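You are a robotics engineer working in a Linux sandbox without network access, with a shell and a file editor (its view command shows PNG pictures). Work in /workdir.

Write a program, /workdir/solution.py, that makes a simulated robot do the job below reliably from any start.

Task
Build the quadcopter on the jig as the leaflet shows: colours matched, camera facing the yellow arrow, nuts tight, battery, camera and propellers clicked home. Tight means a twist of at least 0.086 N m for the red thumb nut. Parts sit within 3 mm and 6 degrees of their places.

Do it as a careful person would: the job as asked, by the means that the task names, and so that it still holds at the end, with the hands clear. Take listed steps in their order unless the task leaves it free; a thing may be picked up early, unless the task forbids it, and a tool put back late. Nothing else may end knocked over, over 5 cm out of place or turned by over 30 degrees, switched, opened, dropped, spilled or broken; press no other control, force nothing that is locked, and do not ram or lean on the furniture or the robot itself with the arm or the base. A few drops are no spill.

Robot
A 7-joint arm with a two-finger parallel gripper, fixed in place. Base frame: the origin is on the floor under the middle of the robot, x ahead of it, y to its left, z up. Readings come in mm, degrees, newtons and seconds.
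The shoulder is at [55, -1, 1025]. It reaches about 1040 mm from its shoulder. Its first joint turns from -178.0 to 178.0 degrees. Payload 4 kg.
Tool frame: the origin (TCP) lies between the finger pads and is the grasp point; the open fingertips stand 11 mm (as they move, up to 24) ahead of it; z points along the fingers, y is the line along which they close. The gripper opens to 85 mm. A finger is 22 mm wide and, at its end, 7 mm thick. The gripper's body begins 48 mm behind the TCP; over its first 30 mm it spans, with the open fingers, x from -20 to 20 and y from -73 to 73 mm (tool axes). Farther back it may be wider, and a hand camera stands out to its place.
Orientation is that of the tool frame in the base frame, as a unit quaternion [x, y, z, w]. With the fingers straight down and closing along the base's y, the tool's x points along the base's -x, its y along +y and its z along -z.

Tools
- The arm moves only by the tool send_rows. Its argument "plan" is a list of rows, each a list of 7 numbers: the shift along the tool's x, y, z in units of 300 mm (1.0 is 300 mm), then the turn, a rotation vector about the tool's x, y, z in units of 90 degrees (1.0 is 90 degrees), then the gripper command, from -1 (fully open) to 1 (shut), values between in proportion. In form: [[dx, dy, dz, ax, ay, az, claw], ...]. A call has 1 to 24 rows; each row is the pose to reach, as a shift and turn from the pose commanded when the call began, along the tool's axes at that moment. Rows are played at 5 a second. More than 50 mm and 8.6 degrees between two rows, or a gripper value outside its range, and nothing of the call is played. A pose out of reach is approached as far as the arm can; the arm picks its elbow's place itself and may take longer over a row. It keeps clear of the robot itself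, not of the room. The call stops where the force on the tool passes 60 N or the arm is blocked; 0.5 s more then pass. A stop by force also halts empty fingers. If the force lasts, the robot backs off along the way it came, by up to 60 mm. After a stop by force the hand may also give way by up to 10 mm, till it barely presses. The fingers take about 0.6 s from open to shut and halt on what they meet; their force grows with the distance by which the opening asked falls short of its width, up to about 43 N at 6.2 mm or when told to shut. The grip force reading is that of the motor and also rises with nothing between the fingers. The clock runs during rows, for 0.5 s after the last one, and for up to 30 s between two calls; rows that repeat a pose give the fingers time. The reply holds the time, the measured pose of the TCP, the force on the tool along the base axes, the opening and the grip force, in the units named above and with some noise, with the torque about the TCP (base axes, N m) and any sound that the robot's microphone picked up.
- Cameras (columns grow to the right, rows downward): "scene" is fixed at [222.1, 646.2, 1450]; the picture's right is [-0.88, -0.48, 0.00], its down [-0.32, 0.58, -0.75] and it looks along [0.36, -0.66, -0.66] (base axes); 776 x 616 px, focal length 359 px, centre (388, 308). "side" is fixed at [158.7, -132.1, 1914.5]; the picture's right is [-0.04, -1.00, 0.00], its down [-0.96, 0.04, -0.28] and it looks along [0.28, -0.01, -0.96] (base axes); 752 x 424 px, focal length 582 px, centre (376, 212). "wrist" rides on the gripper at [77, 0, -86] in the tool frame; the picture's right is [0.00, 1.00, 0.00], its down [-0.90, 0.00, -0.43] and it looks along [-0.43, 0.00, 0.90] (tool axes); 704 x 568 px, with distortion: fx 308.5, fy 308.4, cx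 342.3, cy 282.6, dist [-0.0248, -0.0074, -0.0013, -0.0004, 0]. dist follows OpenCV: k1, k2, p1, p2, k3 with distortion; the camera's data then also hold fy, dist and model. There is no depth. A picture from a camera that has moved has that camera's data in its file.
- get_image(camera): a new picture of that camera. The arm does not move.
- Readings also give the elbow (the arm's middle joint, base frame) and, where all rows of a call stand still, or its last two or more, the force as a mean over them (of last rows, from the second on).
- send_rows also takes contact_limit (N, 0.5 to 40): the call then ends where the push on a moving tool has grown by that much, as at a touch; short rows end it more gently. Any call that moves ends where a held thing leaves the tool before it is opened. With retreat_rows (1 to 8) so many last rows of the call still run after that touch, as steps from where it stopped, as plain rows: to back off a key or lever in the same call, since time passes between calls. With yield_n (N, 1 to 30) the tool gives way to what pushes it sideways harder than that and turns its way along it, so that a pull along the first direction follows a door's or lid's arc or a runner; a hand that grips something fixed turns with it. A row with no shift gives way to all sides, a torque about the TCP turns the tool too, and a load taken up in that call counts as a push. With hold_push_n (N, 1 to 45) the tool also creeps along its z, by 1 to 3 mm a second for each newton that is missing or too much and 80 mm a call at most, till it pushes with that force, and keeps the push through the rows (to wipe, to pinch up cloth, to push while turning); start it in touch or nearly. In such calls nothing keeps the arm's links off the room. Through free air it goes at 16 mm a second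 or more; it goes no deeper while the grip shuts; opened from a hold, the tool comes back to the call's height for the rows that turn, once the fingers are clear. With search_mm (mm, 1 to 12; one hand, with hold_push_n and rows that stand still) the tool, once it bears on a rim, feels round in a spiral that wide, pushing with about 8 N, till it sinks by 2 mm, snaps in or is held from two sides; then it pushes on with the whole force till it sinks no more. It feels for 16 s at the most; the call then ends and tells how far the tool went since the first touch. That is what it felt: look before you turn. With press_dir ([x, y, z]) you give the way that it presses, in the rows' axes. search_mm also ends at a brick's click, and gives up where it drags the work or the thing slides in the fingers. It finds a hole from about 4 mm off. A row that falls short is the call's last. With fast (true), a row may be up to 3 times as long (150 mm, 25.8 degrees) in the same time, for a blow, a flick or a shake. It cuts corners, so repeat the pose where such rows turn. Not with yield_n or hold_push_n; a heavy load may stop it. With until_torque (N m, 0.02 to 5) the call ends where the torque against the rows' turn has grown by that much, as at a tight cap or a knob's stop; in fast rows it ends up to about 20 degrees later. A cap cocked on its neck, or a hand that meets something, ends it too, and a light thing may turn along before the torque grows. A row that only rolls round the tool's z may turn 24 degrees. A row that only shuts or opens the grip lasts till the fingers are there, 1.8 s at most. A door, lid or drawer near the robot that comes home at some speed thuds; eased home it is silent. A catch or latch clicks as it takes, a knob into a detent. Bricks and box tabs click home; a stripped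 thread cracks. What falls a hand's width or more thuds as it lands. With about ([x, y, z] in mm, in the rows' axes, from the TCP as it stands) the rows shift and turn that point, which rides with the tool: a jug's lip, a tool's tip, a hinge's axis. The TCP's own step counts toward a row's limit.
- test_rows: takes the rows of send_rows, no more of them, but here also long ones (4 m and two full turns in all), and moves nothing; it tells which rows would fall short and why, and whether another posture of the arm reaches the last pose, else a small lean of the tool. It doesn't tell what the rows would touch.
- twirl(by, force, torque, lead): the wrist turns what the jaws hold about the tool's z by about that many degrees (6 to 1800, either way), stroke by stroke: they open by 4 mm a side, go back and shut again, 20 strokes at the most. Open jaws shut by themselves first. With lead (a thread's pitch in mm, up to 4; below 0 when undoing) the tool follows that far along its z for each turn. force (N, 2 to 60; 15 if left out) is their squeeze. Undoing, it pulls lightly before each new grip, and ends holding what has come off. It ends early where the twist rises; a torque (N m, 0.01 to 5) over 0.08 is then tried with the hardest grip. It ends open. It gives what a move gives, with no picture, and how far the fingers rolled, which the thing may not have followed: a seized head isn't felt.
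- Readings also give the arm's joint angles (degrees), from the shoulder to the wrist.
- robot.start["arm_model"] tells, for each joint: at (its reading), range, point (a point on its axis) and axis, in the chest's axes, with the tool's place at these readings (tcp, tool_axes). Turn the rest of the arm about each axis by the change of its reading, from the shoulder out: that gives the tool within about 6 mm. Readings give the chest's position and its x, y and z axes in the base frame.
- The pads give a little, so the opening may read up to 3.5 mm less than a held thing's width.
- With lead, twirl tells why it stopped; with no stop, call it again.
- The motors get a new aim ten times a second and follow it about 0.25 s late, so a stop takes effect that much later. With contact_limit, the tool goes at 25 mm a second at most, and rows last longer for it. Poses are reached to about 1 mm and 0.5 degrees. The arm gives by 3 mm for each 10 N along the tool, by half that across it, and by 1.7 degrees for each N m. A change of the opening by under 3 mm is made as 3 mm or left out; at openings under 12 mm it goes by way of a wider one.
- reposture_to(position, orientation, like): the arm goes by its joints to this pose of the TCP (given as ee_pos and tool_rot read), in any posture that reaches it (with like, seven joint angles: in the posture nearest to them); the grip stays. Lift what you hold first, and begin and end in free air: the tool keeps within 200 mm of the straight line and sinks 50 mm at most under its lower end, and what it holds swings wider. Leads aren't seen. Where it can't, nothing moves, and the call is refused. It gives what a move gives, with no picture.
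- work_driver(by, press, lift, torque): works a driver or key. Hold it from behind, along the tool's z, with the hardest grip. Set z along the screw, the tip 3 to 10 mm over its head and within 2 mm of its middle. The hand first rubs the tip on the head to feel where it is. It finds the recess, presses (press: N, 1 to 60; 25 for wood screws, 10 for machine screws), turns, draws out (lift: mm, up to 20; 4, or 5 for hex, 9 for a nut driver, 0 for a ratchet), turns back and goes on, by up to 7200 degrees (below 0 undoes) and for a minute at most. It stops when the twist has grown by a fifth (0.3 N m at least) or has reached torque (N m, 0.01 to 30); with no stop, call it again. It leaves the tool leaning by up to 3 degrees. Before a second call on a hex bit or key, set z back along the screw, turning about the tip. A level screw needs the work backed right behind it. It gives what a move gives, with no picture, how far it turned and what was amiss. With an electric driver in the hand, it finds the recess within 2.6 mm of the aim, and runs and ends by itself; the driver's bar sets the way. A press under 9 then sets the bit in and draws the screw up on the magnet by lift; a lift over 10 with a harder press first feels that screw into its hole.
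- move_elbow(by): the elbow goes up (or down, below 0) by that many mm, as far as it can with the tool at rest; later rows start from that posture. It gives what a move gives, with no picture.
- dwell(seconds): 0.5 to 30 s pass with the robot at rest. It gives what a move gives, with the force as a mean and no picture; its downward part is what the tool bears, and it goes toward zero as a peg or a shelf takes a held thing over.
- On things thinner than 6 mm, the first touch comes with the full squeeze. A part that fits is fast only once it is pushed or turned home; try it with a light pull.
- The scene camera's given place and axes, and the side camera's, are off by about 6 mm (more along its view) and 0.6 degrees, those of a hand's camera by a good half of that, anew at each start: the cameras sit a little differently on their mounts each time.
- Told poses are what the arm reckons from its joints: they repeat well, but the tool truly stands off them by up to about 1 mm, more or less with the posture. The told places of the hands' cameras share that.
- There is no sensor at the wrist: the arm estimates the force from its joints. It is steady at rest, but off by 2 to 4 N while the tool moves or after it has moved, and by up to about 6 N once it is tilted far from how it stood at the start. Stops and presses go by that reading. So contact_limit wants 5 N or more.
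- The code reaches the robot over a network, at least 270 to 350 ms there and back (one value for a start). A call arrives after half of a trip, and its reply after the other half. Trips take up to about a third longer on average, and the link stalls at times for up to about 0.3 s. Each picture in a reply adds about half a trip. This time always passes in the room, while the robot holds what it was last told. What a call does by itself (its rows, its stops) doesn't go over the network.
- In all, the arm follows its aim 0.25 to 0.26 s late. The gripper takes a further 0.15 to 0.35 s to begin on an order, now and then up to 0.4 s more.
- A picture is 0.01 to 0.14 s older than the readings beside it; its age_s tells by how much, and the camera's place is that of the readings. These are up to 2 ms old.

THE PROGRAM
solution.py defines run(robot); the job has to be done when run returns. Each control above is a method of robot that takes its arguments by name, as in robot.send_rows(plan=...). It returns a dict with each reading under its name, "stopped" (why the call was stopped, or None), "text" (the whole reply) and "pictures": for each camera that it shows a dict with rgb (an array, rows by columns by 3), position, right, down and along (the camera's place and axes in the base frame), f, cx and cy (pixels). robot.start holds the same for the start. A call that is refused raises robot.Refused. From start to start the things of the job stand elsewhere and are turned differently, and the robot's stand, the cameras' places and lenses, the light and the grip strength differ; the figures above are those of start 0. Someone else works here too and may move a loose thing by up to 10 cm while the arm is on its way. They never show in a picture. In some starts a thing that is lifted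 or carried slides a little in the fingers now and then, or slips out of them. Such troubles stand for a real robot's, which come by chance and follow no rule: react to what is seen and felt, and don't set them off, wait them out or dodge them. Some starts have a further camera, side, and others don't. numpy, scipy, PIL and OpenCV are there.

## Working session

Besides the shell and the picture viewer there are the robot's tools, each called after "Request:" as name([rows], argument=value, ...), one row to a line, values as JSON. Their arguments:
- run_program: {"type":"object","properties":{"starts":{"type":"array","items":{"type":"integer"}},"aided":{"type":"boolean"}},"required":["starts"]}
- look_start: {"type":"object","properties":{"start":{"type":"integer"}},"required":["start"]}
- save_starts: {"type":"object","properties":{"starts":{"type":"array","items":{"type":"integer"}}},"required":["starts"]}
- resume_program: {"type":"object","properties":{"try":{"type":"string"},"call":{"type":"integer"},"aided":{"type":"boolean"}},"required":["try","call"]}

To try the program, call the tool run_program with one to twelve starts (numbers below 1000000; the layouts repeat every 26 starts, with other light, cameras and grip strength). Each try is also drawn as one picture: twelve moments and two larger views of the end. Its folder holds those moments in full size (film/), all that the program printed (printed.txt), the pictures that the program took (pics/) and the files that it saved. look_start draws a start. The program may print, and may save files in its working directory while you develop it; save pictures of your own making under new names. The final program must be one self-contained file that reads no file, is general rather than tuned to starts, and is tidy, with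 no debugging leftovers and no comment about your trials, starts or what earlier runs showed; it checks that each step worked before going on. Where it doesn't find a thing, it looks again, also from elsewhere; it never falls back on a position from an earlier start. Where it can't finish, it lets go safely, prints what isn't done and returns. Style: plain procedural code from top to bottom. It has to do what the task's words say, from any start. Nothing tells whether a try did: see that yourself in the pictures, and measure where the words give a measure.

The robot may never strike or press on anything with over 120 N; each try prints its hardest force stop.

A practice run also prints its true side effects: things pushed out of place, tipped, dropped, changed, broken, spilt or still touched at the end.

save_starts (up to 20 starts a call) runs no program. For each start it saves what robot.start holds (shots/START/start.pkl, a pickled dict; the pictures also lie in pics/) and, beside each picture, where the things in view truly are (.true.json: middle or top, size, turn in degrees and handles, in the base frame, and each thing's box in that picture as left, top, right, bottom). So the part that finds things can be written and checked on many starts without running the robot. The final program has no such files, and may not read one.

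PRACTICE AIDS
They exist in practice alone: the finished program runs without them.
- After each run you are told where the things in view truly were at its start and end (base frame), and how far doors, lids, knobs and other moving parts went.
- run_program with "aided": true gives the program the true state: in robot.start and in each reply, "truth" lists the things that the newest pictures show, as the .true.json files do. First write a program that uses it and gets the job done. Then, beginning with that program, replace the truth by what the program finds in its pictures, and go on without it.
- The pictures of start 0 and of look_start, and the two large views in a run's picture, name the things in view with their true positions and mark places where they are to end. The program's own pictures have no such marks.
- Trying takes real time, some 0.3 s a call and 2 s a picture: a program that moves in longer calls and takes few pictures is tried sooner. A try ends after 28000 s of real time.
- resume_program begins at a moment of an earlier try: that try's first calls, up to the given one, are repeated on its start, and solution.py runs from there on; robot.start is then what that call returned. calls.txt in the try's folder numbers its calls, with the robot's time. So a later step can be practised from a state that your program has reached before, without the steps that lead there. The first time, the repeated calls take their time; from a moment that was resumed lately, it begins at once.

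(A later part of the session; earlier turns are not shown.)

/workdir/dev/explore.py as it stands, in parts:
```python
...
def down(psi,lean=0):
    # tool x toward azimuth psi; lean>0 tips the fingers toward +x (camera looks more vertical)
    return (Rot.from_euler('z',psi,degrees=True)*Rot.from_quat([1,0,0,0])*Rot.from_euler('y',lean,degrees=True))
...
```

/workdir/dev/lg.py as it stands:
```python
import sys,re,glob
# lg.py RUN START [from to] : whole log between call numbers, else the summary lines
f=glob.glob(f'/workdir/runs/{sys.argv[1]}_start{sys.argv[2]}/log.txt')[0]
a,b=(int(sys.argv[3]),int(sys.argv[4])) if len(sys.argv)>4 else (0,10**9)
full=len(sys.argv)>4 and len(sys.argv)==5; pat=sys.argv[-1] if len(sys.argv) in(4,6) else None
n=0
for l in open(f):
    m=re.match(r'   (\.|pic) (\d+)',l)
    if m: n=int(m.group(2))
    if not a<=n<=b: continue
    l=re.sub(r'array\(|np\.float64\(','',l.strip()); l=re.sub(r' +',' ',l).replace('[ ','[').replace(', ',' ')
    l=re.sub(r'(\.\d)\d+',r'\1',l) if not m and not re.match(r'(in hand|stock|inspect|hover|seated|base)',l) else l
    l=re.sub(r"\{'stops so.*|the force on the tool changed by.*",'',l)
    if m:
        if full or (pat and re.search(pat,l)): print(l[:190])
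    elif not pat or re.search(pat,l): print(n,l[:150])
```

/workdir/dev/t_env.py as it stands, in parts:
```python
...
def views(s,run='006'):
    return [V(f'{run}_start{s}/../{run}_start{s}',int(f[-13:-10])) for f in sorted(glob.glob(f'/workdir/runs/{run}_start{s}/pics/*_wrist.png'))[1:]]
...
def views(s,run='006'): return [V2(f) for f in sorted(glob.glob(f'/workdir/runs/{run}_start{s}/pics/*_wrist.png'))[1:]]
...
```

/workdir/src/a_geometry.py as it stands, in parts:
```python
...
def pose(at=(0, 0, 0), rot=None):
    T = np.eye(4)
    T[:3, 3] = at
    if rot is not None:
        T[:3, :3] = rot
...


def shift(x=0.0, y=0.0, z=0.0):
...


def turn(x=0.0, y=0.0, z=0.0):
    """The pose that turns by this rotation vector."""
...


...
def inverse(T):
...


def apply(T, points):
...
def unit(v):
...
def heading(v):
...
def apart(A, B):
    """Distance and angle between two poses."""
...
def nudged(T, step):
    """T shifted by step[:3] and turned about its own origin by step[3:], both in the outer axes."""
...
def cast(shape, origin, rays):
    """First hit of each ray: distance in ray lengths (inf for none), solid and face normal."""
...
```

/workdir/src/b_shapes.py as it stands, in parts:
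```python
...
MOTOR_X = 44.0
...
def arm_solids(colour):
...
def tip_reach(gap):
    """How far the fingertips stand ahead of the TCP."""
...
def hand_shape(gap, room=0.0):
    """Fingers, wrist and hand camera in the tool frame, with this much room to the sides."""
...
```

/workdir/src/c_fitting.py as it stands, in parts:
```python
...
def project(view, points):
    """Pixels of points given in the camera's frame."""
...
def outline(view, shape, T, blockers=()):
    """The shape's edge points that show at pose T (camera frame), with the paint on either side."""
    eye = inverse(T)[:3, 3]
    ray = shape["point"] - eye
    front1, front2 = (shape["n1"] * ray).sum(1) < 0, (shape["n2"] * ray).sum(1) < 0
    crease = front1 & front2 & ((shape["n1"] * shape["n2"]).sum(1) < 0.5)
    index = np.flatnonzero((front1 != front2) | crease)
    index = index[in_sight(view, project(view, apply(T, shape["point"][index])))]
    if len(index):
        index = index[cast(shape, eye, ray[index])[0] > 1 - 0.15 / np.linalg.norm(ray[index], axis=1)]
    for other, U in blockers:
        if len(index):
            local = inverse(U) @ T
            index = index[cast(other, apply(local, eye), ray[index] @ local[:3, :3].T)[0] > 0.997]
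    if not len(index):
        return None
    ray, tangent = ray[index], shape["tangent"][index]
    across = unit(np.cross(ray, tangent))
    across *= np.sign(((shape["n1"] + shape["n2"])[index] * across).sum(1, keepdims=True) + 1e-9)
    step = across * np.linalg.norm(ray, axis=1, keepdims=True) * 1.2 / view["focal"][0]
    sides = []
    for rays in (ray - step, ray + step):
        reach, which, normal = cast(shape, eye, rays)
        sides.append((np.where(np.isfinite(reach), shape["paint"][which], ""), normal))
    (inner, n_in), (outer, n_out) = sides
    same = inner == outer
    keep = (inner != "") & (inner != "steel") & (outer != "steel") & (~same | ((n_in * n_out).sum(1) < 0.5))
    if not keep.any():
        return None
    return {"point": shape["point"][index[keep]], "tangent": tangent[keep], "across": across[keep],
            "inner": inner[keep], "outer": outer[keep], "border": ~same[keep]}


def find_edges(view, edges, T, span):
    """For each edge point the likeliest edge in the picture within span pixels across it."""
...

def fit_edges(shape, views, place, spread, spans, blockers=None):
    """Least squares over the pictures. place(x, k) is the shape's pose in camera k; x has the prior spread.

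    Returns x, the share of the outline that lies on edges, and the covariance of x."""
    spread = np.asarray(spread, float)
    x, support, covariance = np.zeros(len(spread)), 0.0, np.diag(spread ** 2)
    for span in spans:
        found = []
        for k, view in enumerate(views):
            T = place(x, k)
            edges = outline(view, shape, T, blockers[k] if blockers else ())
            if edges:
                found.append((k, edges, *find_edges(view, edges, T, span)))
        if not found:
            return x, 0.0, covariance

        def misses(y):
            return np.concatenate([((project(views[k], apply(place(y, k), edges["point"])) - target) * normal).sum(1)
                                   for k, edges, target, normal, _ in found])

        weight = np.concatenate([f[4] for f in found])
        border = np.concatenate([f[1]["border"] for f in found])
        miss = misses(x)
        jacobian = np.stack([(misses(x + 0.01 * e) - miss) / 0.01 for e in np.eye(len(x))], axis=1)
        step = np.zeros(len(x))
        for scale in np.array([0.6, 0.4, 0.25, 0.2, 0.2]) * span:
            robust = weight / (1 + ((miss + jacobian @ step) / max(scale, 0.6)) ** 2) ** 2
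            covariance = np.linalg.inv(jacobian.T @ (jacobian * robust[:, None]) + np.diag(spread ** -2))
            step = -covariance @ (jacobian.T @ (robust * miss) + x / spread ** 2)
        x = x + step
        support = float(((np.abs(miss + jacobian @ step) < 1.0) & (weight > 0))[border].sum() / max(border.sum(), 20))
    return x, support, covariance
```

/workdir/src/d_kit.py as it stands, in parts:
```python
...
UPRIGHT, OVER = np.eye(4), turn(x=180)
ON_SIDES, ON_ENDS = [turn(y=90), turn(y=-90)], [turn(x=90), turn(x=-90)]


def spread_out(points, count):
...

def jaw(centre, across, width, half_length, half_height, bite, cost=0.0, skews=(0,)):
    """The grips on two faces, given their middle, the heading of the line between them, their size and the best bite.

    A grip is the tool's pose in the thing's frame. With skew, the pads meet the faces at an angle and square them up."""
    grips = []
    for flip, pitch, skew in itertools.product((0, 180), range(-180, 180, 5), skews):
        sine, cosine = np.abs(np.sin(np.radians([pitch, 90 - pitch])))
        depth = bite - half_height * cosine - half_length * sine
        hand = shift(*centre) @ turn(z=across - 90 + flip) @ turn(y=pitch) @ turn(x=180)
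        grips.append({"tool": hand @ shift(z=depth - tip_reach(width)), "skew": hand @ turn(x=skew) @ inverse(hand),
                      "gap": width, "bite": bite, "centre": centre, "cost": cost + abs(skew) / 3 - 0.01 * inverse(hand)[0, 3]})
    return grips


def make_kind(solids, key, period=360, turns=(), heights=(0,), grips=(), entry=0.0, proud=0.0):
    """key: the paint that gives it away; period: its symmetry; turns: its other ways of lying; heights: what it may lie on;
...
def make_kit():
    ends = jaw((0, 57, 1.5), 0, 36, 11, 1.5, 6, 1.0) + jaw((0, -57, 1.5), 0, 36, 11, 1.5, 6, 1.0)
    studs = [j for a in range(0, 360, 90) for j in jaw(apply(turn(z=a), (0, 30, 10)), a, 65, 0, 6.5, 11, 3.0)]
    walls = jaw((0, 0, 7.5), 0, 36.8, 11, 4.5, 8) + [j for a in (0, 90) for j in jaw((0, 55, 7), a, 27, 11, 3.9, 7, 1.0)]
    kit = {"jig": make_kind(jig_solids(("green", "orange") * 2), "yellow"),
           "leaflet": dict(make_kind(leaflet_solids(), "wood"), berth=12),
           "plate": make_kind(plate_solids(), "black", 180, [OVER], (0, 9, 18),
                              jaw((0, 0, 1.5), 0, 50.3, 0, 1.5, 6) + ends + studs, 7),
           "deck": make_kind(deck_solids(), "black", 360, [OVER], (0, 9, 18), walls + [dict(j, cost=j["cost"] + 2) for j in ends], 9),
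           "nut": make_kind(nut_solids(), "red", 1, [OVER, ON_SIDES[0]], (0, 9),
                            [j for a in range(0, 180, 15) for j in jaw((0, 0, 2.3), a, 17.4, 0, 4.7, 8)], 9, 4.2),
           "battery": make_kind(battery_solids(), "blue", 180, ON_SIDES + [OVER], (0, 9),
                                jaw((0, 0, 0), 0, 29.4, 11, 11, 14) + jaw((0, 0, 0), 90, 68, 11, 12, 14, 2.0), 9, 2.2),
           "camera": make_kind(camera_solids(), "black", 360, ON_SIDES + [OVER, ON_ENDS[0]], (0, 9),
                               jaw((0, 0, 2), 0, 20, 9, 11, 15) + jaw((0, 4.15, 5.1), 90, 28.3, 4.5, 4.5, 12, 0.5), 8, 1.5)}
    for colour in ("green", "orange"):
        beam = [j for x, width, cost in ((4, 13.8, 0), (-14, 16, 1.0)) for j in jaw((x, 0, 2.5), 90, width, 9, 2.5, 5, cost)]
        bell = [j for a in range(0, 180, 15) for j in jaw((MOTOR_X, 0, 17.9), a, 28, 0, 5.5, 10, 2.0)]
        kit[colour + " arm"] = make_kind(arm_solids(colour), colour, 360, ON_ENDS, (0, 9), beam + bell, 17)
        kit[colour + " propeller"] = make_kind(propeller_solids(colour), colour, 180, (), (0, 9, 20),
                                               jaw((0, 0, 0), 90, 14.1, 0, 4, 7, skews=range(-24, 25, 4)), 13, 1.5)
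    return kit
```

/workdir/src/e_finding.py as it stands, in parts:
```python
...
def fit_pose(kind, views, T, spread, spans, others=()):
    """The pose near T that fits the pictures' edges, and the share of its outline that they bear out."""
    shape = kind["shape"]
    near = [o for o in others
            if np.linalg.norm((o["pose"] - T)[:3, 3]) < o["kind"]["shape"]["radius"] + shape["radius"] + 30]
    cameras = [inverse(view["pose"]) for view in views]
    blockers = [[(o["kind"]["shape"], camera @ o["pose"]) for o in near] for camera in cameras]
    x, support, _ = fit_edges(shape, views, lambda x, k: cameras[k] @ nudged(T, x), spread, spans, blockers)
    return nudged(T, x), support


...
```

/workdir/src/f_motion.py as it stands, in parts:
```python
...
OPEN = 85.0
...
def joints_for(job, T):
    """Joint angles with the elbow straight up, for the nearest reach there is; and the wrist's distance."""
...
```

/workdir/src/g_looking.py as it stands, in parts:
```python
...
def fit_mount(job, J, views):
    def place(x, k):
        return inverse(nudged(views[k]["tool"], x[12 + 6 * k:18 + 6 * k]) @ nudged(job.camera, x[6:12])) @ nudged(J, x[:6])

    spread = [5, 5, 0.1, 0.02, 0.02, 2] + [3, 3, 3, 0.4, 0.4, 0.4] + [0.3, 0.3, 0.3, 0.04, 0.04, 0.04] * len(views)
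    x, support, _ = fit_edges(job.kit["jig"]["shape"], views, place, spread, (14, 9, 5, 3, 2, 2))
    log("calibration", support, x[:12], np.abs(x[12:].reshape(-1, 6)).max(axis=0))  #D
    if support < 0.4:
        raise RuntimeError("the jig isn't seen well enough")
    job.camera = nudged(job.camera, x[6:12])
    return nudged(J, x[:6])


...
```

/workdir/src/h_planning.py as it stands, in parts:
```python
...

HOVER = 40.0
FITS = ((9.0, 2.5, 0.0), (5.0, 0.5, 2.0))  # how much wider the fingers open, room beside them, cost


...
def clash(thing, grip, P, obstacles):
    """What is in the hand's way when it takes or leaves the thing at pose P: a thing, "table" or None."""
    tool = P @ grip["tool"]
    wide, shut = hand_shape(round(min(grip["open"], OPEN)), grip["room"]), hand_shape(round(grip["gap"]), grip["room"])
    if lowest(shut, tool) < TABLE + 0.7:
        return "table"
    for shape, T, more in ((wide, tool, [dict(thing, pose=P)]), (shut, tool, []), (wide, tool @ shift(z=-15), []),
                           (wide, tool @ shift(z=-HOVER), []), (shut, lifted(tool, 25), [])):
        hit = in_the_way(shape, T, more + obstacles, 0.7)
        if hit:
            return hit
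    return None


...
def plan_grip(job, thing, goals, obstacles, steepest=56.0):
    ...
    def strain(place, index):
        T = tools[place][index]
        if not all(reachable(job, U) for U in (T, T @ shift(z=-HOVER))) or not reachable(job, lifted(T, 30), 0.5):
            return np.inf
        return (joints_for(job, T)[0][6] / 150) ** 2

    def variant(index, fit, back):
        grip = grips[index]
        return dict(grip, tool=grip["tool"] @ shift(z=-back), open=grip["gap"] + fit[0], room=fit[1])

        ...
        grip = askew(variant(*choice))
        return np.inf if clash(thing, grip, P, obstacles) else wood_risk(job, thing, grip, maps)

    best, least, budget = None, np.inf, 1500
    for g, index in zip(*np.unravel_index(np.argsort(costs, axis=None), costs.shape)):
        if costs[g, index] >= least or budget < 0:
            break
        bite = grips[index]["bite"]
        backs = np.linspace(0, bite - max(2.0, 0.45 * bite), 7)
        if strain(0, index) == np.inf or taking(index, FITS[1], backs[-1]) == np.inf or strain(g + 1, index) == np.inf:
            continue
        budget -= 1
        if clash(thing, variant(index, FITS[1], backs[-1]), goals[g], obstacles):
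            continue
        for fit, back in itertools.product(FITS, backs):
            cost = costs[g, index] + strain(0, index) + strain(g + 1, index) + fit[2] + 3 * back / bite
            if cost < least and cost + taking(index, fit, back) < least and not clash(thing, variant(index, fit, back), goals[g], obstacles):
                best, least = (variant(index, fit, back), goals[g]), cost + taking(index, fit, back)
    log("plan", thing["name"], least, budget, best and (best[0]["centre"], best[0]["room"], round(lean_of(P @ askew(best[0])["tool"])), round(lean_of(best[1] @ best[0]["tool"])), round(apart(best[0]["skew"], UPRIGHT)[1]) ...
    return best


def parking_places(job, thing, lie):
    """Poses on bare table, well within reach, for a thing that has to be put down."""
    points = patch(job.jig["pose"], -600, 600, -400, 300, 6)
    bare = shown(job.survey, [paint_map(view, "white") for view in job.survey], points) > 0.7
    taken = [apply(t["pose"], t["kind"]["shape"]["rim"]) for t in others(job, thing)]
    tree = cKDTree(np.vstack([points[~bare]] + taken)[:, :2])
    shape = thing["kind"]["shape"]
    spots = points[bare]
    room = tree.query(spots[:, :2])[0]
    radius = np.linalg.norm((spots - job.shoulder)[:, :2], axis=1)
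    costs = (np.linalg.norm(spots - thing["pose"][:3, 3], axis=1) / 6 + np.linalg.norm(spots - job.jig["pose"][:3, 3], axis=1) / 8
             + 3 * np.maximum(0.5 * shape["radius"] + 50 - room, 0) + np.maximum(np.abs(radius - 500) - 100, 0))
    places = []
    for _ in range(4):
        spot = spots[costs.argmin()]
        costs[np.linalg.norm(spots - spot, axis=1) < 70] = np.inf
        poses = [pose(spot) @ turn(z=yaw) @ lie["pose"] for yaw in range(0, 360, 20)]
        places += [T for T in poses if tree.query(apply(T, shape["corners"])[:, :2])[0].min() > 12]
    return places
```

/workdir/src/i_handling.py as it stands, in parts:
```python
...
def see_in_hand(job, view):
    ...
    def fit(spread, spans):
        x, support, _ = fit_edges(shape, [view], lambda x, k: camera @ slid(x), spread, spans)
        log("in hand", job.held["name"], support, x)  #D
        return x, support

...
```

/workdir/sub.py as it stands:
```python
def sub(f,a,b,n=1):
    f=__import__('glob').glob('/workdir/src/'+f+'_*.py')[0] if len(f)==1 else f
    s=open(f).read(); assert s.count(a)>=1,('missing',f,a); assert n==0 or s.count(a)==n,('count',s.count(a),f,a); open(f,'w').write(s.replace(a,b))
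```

View /workdir/start0/pics/000_side.png

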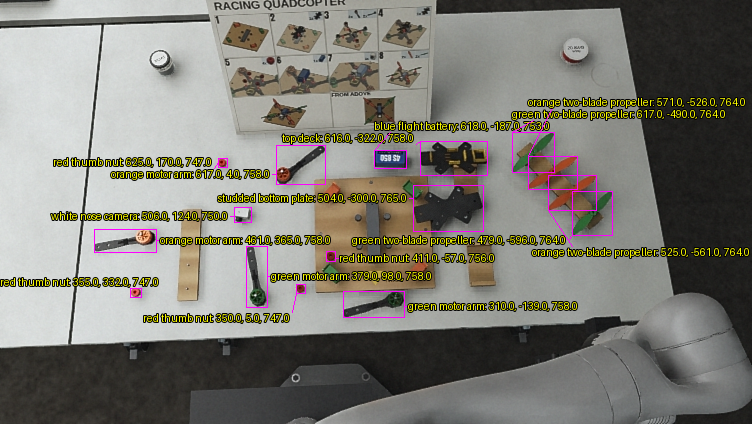

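```bash
cd /workdir && python dev/lg.py 017 0 76 104; sed -n 80,90p runs/017_start0/calls.txt | cut -c1-260
```

```text
pic 76
76 inspect green arm 0.92 ([0.37 0.23 1.86]) [310.08 -139.51 740.51]) [0. -0. 1.]))
76 plan green arm 1.8 1480 ((4 0 2.5) 2.5 5 5 0)
. 77 travel<pick_up 158.8 [305.5 -142.3 809.7] F [-1.0 0.9 -0.5] gap 85.2 0.1 q [-37 23 -14 137 27 20 89]
. 78 travel<pick_up 160.2 [310.0 -137.8 806.5] F [-1.8 0.4 0.5] gap 85.2 0.0 q [-37 24 -16 137 32 19 95]
pic 79
79 hover green arm 0.92 [0.06 0.13 0.03 0. 0. -0.1 ] [-0. 0.52 -0.13 0. 0. 0.02]
. 80 set_gap<pick_up<take 162.7 [310.1 -138.4 805.7] F [-1.5 0.0 -0.2] gap 22.8 0.0 q [-37 24 -15 137 33 19 95]
. 81 move<pick_up 163.7 [309.8 -137.6 804.3] F [-1.3 -0.2 -0.7] gap 22.8 0.1 q [-36 25 -15 137 33 19 94]
. 82 feel_to<pick_up 166.4 [311.1 -141.0 765.8] F [-1.6 1.6 0.3] gap 22.8 0.0 q [-28 32 -3 139 40 8 88]
. 83 set_gap<pick_up<take 168.0 [310.6 -141.0 767.4] F [-2.1 1.4 5.8] gap 14.0 42.9 q [-28 31 -4 139 40 9 88]
83 grip green arm -0.4 14.0 13.8 [0.0 -0.2 1.1 0.0 0.0 0.0]
. 84 feel_to<pick_up 169.3 [309.8 -141.1 769.3] F [-2.3 -0.1 1.5] gap 0.0 34.4 q [-29 31 -5 139 39 10 89] stopped in row 3: the force on the tool passed its limit at 174 N (the 
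. 85 check_hold<feel_to 171.1 [310.3 -140.9 769.3] F [-1.6 0.9 0.3] gap 0.0 34.5 q [-29 31 -4 139 40 10 89] 
85 TROUBLE the green arm slipped out of the fingers
. 86 recover<fit_part 172.3 [309.4 -136.3 824.6] F [-1.1 0.8 -1.1] gap 0.0 34.0 q [-41 21 -20 136 30 24 97] 
. 87 set_gap<look_at<inspect 174.2 [309.1 -135.8 824.1] F [-1.2 0.7 -0.7] gap 85.2 0.0 q [-41 21 -20 136 30 24 98] 
. 88 travel<look_from 178.6 [274.8 -173.1 843.1] F [-1.2 1.3 -0.5] gap 85.2 0.1 q [-34 17 6 134 -2 28 26] 
. 89 travel<look_from 180.0 [270.7 -177.4 845.2] F [-0.2 0.8 -0.9] gap 85.2 0.0 q [-33 16 9 134 -5 30 17] 
pic 90
. 91 travel<look_from 182.3 [324.1 -80.6 843.9] F [-0.7 0.6 -1.1] gap 85.2 0.1 q [-11 17 7 134 -4 29 -7] 
pic 92
92 inspect green arm 0.9 ([9.87 2.09 -0.75]) [319.67 -136.69 739.26]) [0. -0. 1.]))
92 plan green arm 2.2 1475 ((44.0 0 17.9) 2.5 0 0 0)
. 93 travel<pick_up 188.5 [324.9 -180.7 815.3] F [-0.6 1.1 -0.9] gap 85.2 0.0 q [-49 27 -18 127 17 28 84] 
pic 94
94 hover green arm 0.84 [0. -0.13 0.02 -0. -0. 0.03] [0.05 -0.16 0.11 0. 0. 0.03]
. 95 set_gap<pick_up<take 190.8 [325.0 -180.7 815.6] F [-0.6 1.0 -0.9] gap 37.6 0.1 q [-49 27 -18 128 17 28 84] 
. 96 move<pick_up 191.8 [325.0 -180.8 814.0] F [-0.6 0.4 -1.1] gap 37.6 0.0 q [-49 27 -18 128 18 28 84] 
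. 97 feel_to<pick_up 194.6 [325.1 -180.3 776.0] F [-1.0 0.3 -0.7] gap 37.6 0.0 q [-45 33 -14 129 21 20 80] 
. 98 set_gap<pick_up<take 196.0 [324.9 -180.3 776.1] F [-1.0 0.2 -0.2] gap 28.0 43.0 q [-45 33 -14 129 21 20 80] 
98 grip green arm 0.0 28.0 28 [-0.3 0.3 0.1 0.1 0.0 0.2]
. 99 feel_to<pick_up 197.6 [325.5 -181.1 790.2] F [-1.1 0.9 -1.8] gap 28.0 42.7 q [-46 30 -16 129 20 23 82] 
. 100 move<pick_up 198.6 [324.8 -180.8 806.1] F [-1.5 1.5 -1.3] gap 28.0 42.7 q [-48 28 -18 128 19 26 83] 
. 101 travel<line_up 203.1 [370.4 -73.5 836.3] F [-0.9 1.4 -0.6] gap 28.0 42.9 q [-2 22 14 128 -10 32 -35] 
. 102 travel<line_up 204.5 [375.4 -61.1 827.4] F [-0.8 1.1 -0.3] gap 28.0 42.7 q [3 24 18 128 -14 30 -48] 
pic 103
103 in hand green arm 0.18 [0.03 0.01 0. -0. -0. 0. ]
103 in hand green arm 0.44 [1.98 0.06 1.41 -0.1 -12.18 0.71]
103 base plate 0.66 [0.22 0.71 0.01 0. -0. 0.01]
. 104 move<lower_onto 206.3 [373.8 -54.9 820.4] F [-0.7 1.8 -0.7] gap 28.0 42.8 q [25 26 31 133 -4 21 -68] 
80 162.7 s send_rows
81 163.7 s send_rows
82 166.4 s send_rows
83 168.0 s send_rows
84 169.3 s send_rows
85 171.1 s dwell
86 172.3 s send_rows
87 174.2 s send_rows
88 178.6 s send_rows
89 180.0 s send_rows
90 180.3 s get_image
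```

```bash
cd /workdir && python dev/lg.py 017 24 | cut -c1-130 | sed -n 17,75p
```

```text
45 stock camera 0.81 [393.45 613.9 748.9 ]
51 inspect plate 0.8 ([-0.53 -0.03 -0.17]) [587.9  65.46 753.09]) [-0.15 0.22 0.96]))
51 plan plate 0.8 1498 ((0 0 1.5) 2.5 16 0 0)
54 hover plate 0.91 [0.05 0.13 0.09 -0.17 0.17 -0.05] [0.02 0.18 0.17 0. 0. -0. ]
58 grip plate 0.1 49.3 50.3 [0.4 -0.0 0.4 0.0 0.2 -0.2]
62 in hand plate 0.8 [0.19 0.08 -0.01 0. -0.01 0.05]
62 in hand plate 0.82 [0.33 0.11 -0.45 0.13 -0.05 0.08]
62 base jig 0.6 [-0.08 0.49 -0.01 0. 0. 0.04]
64 lowered plate [0.0 -0.3 -0.1 0.1 -0.1 0.2]
71 seated plate 0.72 [0.68 0.36 0.28 0.01 0. 0.29] [0.69 0.29 0. -0. -0. 0.29]
76 inspect green arm 0.89 ([0.06 0.31 0.65]) [245.68 326.05 739.15]) [0. -0. 1.]))
76 plan green arm 1.6 1481 ((4 0 2.5) 2.5 0 0 0)
79 hover green arm 0.94 [-0.06 -0.08 -0.04 0. 0. -0.02] [-0.01 -0.14 0.07 0. 0. 0.01]
83 grip green arm 0.3 14.0 13.8 [0.5 0.2 0.6 0.0 0.1 0.1 ]
87 in hand green arm 0.66 [0.01 -0.07 -0. -0. -0. -0.04]
87 in hand green arm 0.71 [0.49 0.04 -0.62 0.01 -1.6 -0.27]
87 base plate 0.88 [-0.55 0.06 0.01 -0. 0. -0.01]
89 lowered green arm [0.3 -0.0 0.0 0.0 -0.0 -0.1]
96 seated green arm 0.59 [-0.35 -0.32 0.04 0.01 0. 0.2 ] [-0.36 -0.33 0. -0. 0. 0.2 ]
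101 inspect orange arm 0.64 ([0.31 -0.45 -0.31]) [345.1  391.63 738.86]) [-0. -0. 1.]))
101 plan orange arm 2.1 1468 ((4 0 2.5) 2.5 0 0 0)
103 hover orange arm 0.9 [0.2 0.14 0.36 -0. 0. -0.14] [0.2 0.02 -0.04 -0. -0. 0.05]
107 grip orange arm -0.1 14.0 13.8 [-0.3 -0.1 0.1 0.0 -0.1 0.0]
113 in hand orange arm 0.56 [0.02 0.06 0. 0. -0.01 0.01]
113 in hand orange arm 0.7 [-0.31 -0. -1.64 0.01 -2.05 0.12]
113 base plate 0.76 [-0.05 -0.07 -0. 0. -0. -0. ]
115 lowered orange arm [-0.2 0.4 3.8 -0.0 0.1 -0.2]
118 in hand orange arm 0.67 [0.02 0.03 0. 0. -0.01 0.01]
118 in hand orange arm 0.77 [-0.12 -0.02 -2.07 0.05 -2.25 0.06]
118 base plate 0.46 [-0.1 -0.1 -0. 0. -0. 0. ]
120 lowered orange arm [0.1 -0.2 7.2 0.2 -0.0 0.2]
122 searched orange arm [-2.1 0.4 3.2 -0.7 -0.9 0.6]
125 in hand orange arm 0.3 [0.11 -0. 0. 0. -0. 0. ]
125 in hand orange arm 0.78 [0.34 0. 0.75 -0.12 -2.53 -0.03]
125 base plate 0.0 [0. 0. 0. -0. 0. 0.]
127 lowered orange arm [-2.0 -1.5 21.4 0.3 0.4 0.3]
128 searched orange arm [-7.4 -0.9 7.7 -0.7 0.7 -0.7]
131 in hand orange arm 0.55 [0.1 0.02 0. -0. -0.01 -0. ]
131 in hand orange arm 0.76 [0.11 -0.07 -1.25 -0.06 -2.88 -0.12]
131 base plate 0.0 [0. 0. 0. 0. 0. 0.]
133 lowered orange arm [0.9 -0.2 17.4 0.2 0.0 0.2]
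134 searched orange arm [-2.4 1.8 5.9 3.1 0.3 0.6 ]
135 TROUBLE the orange arm doesn't go in
137 in hand orange arm 0.53 [0.17 -0.01 0.01 -0. -0.02 0.01]
137 in hand orange arm 0.77 [0.16 -0.04 0.26 -0.08 -1.11 0.01]
148 inspect orange arm 0.68 ([-0.36 -1.21 -0.36]) [588.3  461.6  738.51]) [-0. 0. 1.]))
148 plan orange arm 2.1 1487 ((4 0 2.5) 2.5 0 0 0)
151 hover orange arm 0.91 [-0. 0.05 0.03 -0. 0. 0. ] [-0.01 0.05 0.02 -0. 0. -0.02]
155 grip orange arm -0.2 14.0 13.8 [0.1 0.2 0.3 0. -0. 0.0]
160 in hand orange arm 0.3 [0.08 0.02 0. -0. -0.01 -0. ]
160 in hand orange arm 0.66 [0.22 0.01 -1.01 -0.05 -4.62 0.06]
160 base plate 0.0 [0. -0. -0. -0. 0. -0.]
162 lowered orange arm [-0.9 0.1 3.2 0.1 -0.2 0.1]
165 in hand orange arm 0.75 [0.08 -0. 0. -0. -0.02 0. ]
165 in hand orange arm 0.83 [0.24 -0.03 -1.16 -0.01 -0.97 0.08]
165 base plate 0.17 [0.07 0.05 0. -0. 0. -0. ]
167 lowered orange arm [0.3 0.4 4.9 0.0 0.1 0. ]
168 searched orange arm [-0.7 -3.0 2.5 1.0 -0.8 -2.7]
171 in hand orange arm 0.77 [0.11 -0.05 0.01 0. -0.03 -0.03]
```

```bash
cd /workdir && for d in runs/0{09,10,11,12,13,14,15,16,17}_*; do echo == $d; grep -n -B3 -E "left the tool|passed its limit" $d/log.txt | cut -c1-330 | sed -E 's/np.float64\(//g; s/ +/ /g' ; done 2>/dev/null | head -120
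```

```text
== runs/009_start0
== runs/010_start0
== runs/011_start15
== runs/011_start24
== runs/012_start0
== runs/013_start0
== runs/014_start0
== runs/015_start0
== runs/016_start0
== runs/017_start0
112- . 82 feel_to<pick_up 166.4 [311.1, -141.0, 765.8] F [-1.6, 1.6, 0.3] gap 22.8 0.0 q [-28, 32, -3, 139, 40, 8, 88] 
113- . 83 set_gap<pick_up<take 168.0 [310.6, -141.0, 767.4] F [-2.1, 1.4, 5.8] gap 14.0 42.9 q [-28, 31, -4, 139, 40, 9, 88] 
114-grip green arm -0.48 14.0 13.8 [ 0.03 -0.22 1.15 0.09 0.08 0.04]
115: . 84 feel_to<pick_up 169.3 [309.8, -141.1, 769.3] F [-2.3, -0.1, 1.5] gap 0.0 34.4 q [-29, 31, -5, 139, 39, 10, 89] stopped in row 3: the force on the tool passed its limit at 174 N (the {'stops so far': '1, the hardest at 174 N'}
== runs/017_start1
175-grip orange arm -0.22 27.9 28 [-0.48 -0.3 0.28 0.09 -0.13 -0.11]
176- . 126 feel_to<pick_up 246.4 [290.7, 423.1, 790.6] F [1.2, 1.3, -0.9] gap 27.9 48.8 q [50, 43, -18, 98, 19, 42, 82] 
177- . 127 move<pick_up 247.4 [290.5, 422.9, 806.5] F [2.1, 0.2, 0.4] gap 27.9 48.9 q [49, 42, -19, 97, 18, 44, 82] 
178: . 128 travel<line_up 248.9 [296.3, 416.0, 856.9] F [0.1, 1.1, -0.2] gap 0.0 34.8 q [47, 37, -20, 95, 15, 51, 81] stopped in row 3: the held thing left the tool; the commanded pose is 
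--
244- . 176 move<pick_up 329.9 [142.7, 427.1, 795.5] F [2.2, 1.5, 0.4] gap 10.8 2.5 q [68, 38, -16, 107, 17, 37, 52] 
245- . 177 check_hold<move 331.8 [142.5, 427.2, 795.2] F [2.3, 1.4, 0.5] gap 0.0 36.4 q [68, 38, -16, 107, 17, 36, 52] 
246-TROUBLE the green arm slipped out of the fingers
247: . 178 recover<fit_part 332.5 [142.6, 427.7, 800.8] F [2.2, -0.3, 1.6] gap 0.0 36.1 q [68, 38, -16, 107, 17, 37, 52] stopped in row 1: the held thing left the tool; the commanded pose is 
== runs/017_start15
== runs/017_start24
271-in hand orange arm 0.8 [ 0. 0.01 0.32 0.04 -0.43 -0.03]
272- . 184 move<put_down 388.3 [77.1, 550.3, 783.0] F [-1.3, -0.6, -1.1] gap 13.3 0.0 q [99, 54, 16, 73, -10, 62, -143] 
273- . 185 check_hold<move 390.1 [77.1, 550.4, 783.0] F [-1.3, -0.6, -1.1] gap 0.0 35.2 q [99, 54, 16, 73, -10, 62, -143] 
274: . 186 recover<fit_part 391.0 [76.3, 551.5, 788.8] F [-0.1, -0.2, -1.8] gap 0.0 35.0 q [99, 54, 16, 73, -9, 62, -143] stopped in row 1: the held thing left the tool; the commanded pose is 
--
1080-grip deck -0.02 36.4 36.8 [-0.16 0.39 0.38 -0.05 0.1 0.01]
1081- . 719 feel_to<pick_up 1604.3 [76.3, 550.2, 779.6] F [1.4, -0.5, -2.2] gap 36.4 43.7 q [83, 50, -9, 83, 9, 48, -45] 
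1082- . 720 move<pick_up 1605.3 [76.4, 550.3, 795.2] F [0.9, 0.5, -2.4] gap 36.4 43.6 q [83, 48, -9, 82, 9, 50, -45] 
1083: . 721 travel<line_up 1608.8 [409.5, 348.5, 845.1] F [0.7, 0.3, -1.4] gap 0.0 31.3 q [38, 38, -10, 93, 8, 50, -5] stopped in row 13: the held thing left the tool; the commanded pose is 
```

```bash
cd /workdir && cat > /tmp/e1.py <<'EOF'
from sub import sub
# --- fitting: edge source as a callable, same-paint borders dropped, learnt edges
sub('c','''    for other, U in blockers:
        if len(index):
            local = inverse(U) @ T
            index = index[cast(other, apply(local, eye), ray[index] @ local[:3, :3].T)[0] > 0.997]
''','''    blockers = [(other, inverse(U) @ T) for other, U in blockers]
    for other, local in blockers:
        if len(index):
            index = index[cast(other, apply(local, eye), ray[index] @ local[:3, :3].T)[0] > 0.997]
''')
sub('c','''    if not keep.any():
        return None
''','''    nearest, behind = np.full(len(index), np.inf), np.full(len(index), "")
    for other, local in blockers:
        reach, which, _ = cast(other, apply(local, eye), (ray + step) @ local[:3, :3].T)
        nearest, behind = np.minimum(reach, nearest), np.where(reach < nearest, other["paint"][which], behind)
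    keep &= (outer != "") | (behind != inner)
    if not keep.any():
        return None
''')
sub('c','''def fit_edges(shape, views, place, spread, spans, blockers=None):
    """Least squares over the pictures. place(x, k) is the shape's pose in camera k; x has the prior spread.
''','''def as_seen(view, edges, T):
    """Those edge points that the picture bears out, each moved to where exactly it shows."""
    target, normal, weight = find_edges(view, edges, T, 2)
    here, beside = (project(view, apply(T, edges["point"] + k * edges["across"])) for k in (0, 1))
    way = ((target - here) * normal).sum(1) / np.maximum(((beside - here) * normal).sum(1), 0.1)
    return {key: values[weight > 0] for key, values in dict(edges, point=edges["point"] + way[:, None] * edges["across"]).items()}


def fit_edges(edges_at, views, place, spread, spans):
    """Least squares over the pictures. In camera k the pose is T = place(x, k) and edges_at(T, k) show; x has the prior spread.
''')
sub('c','''edges = outline(view, shape, T, blockers[k] if blockers else ())''','''edges = edges_at(T, k)''')
sub('c','''    Returns x, the share of the outline that lies on edges, and the covariance of x."""''','''    Returns x and the share of the outline that lies on edges."""''')
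sub('c','''    x, support, covariance = np.zeros(len(spread)), 0.0, np.diag(spread ** 2)''','''    x, support = np.zeros(len(spread)), 0.0''')
sub('c','''            return x, 0.0, covariance''','''            return x, 0.0''')
sub('c','''            covariance = np.linalg.inv(jacobian.T @ (jacobian * robust[:, None]) + np.diag(spread ** -2))
            step = -covariance @ (jacobian.T @ (robust * miss) + x / spread ** 2)
''','''            step = -np.linalg.solve(jacobian.T @ (jacobian * robust[:, None]) + np.diag(spread ** -2),
                                    jacobian.T @ (robust * miss) + x / spread ** 2)
''')
sub('c','''    return x, support, covariance''','''    return x, support''')
sub('e','''    x, support, _ = fit_edges(shape, views, lambda x, k: cameras[k] @ nudged(T, x), spread, spans, blockers)
''','''    x, support = fit_edges(lambda U, k: outline(views[k], shape, U, blockers[k]), views,
                           lambda x, k: cameras[k] @ nudged(T, x), spread, spans)
''')
sub('g','''    x, support, _ = fit_edges(job.kit["jig"]["shape"], views, place, spread, (14, 9, 5, 3, 2, 2))''',
'''    x, support = fit_edges(lambda T, k: outline(views[k], job.kit["jig"]["shape"], T), views, place, spread, (14, 9, 5, 3, 2, 2))''')
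# --- kit
sub('d','''bite, cost=0.0, skews=(0,)):''','''bite, cost=0.0, skews=(0,), asides=(0,)):''')
sub('d','''    A grip is the tool's pose in the thing's frame. With skew, the pads meet the faces at an angle and square them up."""''',
'''    A grip is the tool's pose in the thing's frame. With skew, the pads meet the faces at an angle and square them up;
    with aside, they take them off their own middle."""''')
sub('d','''    for flip, pitch, skew in itertools.product((0, 180), range(-180, 180, 5), skews):''','''    for flip, pitch, skew, aside in itertools.product((0, 180), range(-180, 180, 5), skews, asides):''')
sub('d','''        grips.append({"tool": hand @ shift(z=depth - tip_reach(width)), "skew": hand @ turn(x=skew) @ inverse(hand),
                      "gap": width, "bite": bite, "centre": centre, "cost": cost + abs(skew) / 3 - 0.01 * inverse(hand)[0, 3]})''',
'''        grips.append({"tool": hand @ shift(aside, 0, depth - tip_reach(width)), "skew": hand @ turn(x=skew) @ inverse(hand),
                      "gap": width, "bite": bite, "centre": centre,
                      "cost": cost + abs(skew) / 3 + abs(aside) / 6 - 0.01 * inverse(hand)[0, 3]})''')
sub('d','''jaw((0, 0, 2.3), a, 17.4, 0, 4.7, 8)], 9, 4.2)''','''jaw((0, 0, 2.3), a, 17.4, 0, 4.7, 8, asides=ASIDES)], 9, 4.2)''')
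sub('d','''jaw((0, 0, 2), 0, 20, 9, 11, 15) + jaw((0, 4.15, 5.1), 90, 28.3, 4.5, 4.5, 12, 0.5), 8, 1.5)}''',
'''jaw((0, 0, 2), 0, 20, 9, 11, 15) + jaw((0, 4.15, 5.1), 90, 28.3, 4.5, 4.5, 12, 0.5, asides=ASIDES), 8, 1.5)}''')
sub('d','''ON_SIDES, ON_ENDS = [turn(y=90), turn(y=-90)], [turn(x=90), turn(x=-90)]
''','''ON_SIDES, ON_ENDS = [turn(y=90), turn(y=-90)], [turn(x=90), turn(x=-90)]
ASIDES = (0, -3.5, 3.5, -7, 7)
''')
sub('d','''        beam = [j for x, width, cost in ((4, 13.8, 0), (-14, 16, 1.0)) for j in jaw((x, 0, 2.5), 90, width, 9, 2.5, 5, cost)]
        bell = [j for a in range(0, 180, 15) for j in jaw((MOTOR_X, 0, 17.9), a, 28, 0, 5.5, 10, 2.0)]
        kit[colour + " arm"] = make_kind(arm_solids(colour), colour, 360, ON_ENDS, (0, 9), beam + bell, 17)
''','''        kit[colour + " arm"] = make_kind(arm_solids(colour), colour, 360, ON_ENDS, (0, 9), bell, 17)
''')
sub('d','''    kit = {"jig":''','''    bell = [j for a in range(-90, 90, 15) for j in jaw((MOTOR_X, 0, 17.9), a, 28, 0, 5.5, 11, abs(a) / 30)]
    kit = {"jig":''')
# --- planning
sub('h','''(wide, tool @ shift(z=-HOVER), []), (shut''','''(hand_shape(round(OPEN)), tool @ shift(z=-HOVER), []), (shut''')
sub('h','''        return (joints_for(job, T)[0][6] / 150) ** 2
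''','''        joints = joints_for(job, T)[0]
        return (joints[6] / 150) ** 2 + max(24 - abs(joints[5]), 0) / 8
''')
sub('h','''open=grip["gap"] + fit[0], room=fit[1])''','''bite=grip["bite"] - back, open=grip["gap"] + fit[0], room=fit[1])''')
sub('h','''max(2.0, 0.45 * bite)''','''max(LEAST_BITE + 0.8, 0.45 * bite)''')
sub('h','''HOVER = 40.0
''','''HOVER = 40.0
LEAST_BITE = 3.2  # mm of a face that the pads must cover, or it springs out of them
''')
sub('h','''        poses = [pose(spot) @ turn(z=yaw) @ lie["pose"] for yaw in range(0, 360, 20)]
''','''        poses = [pose(spot) @ turn(z=yaw) @ lie["pose"] for yaw in range(0, 360, 20)]
        poses = [T for T in poses if abs(T[:2, 2] @ unit((spot - job.shoulder)[:2])) < 0.5]
''')
sub('h','''    """Poses on bare table, well within reach, for a thing that has to be put down."""''','''    """Poses on bare table, well within reach, for a thing that has to be put down.

    On its side, a thing lies across the arm's reach, so that the hand can lean over it from either end."""''')
sub('h','''round(apart(best[0]["skew"], UPRIGHT)[1])))''','''round(apart(best[0]["skew"], UPRIGHT)[1]), round(best[0]["bite"], 1), apply(inverse(best[0]["tool"]), best[0]["centre"])[0].round(), round(heading(best[0]["tool"][:3, 1]))))''')
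EOF
python /tmp/e1.py && grep -n "fit_edges" dev/*.py | cut -c1-120
```

```text
dev/t_env.py:29:    x,sup,_=fit_edges(JIG,vs,lambda x,k: inverse(vs[k]['pose'])@nudged(J,x),[9,9,.1,.01,.01,4],(8,5,3))
```

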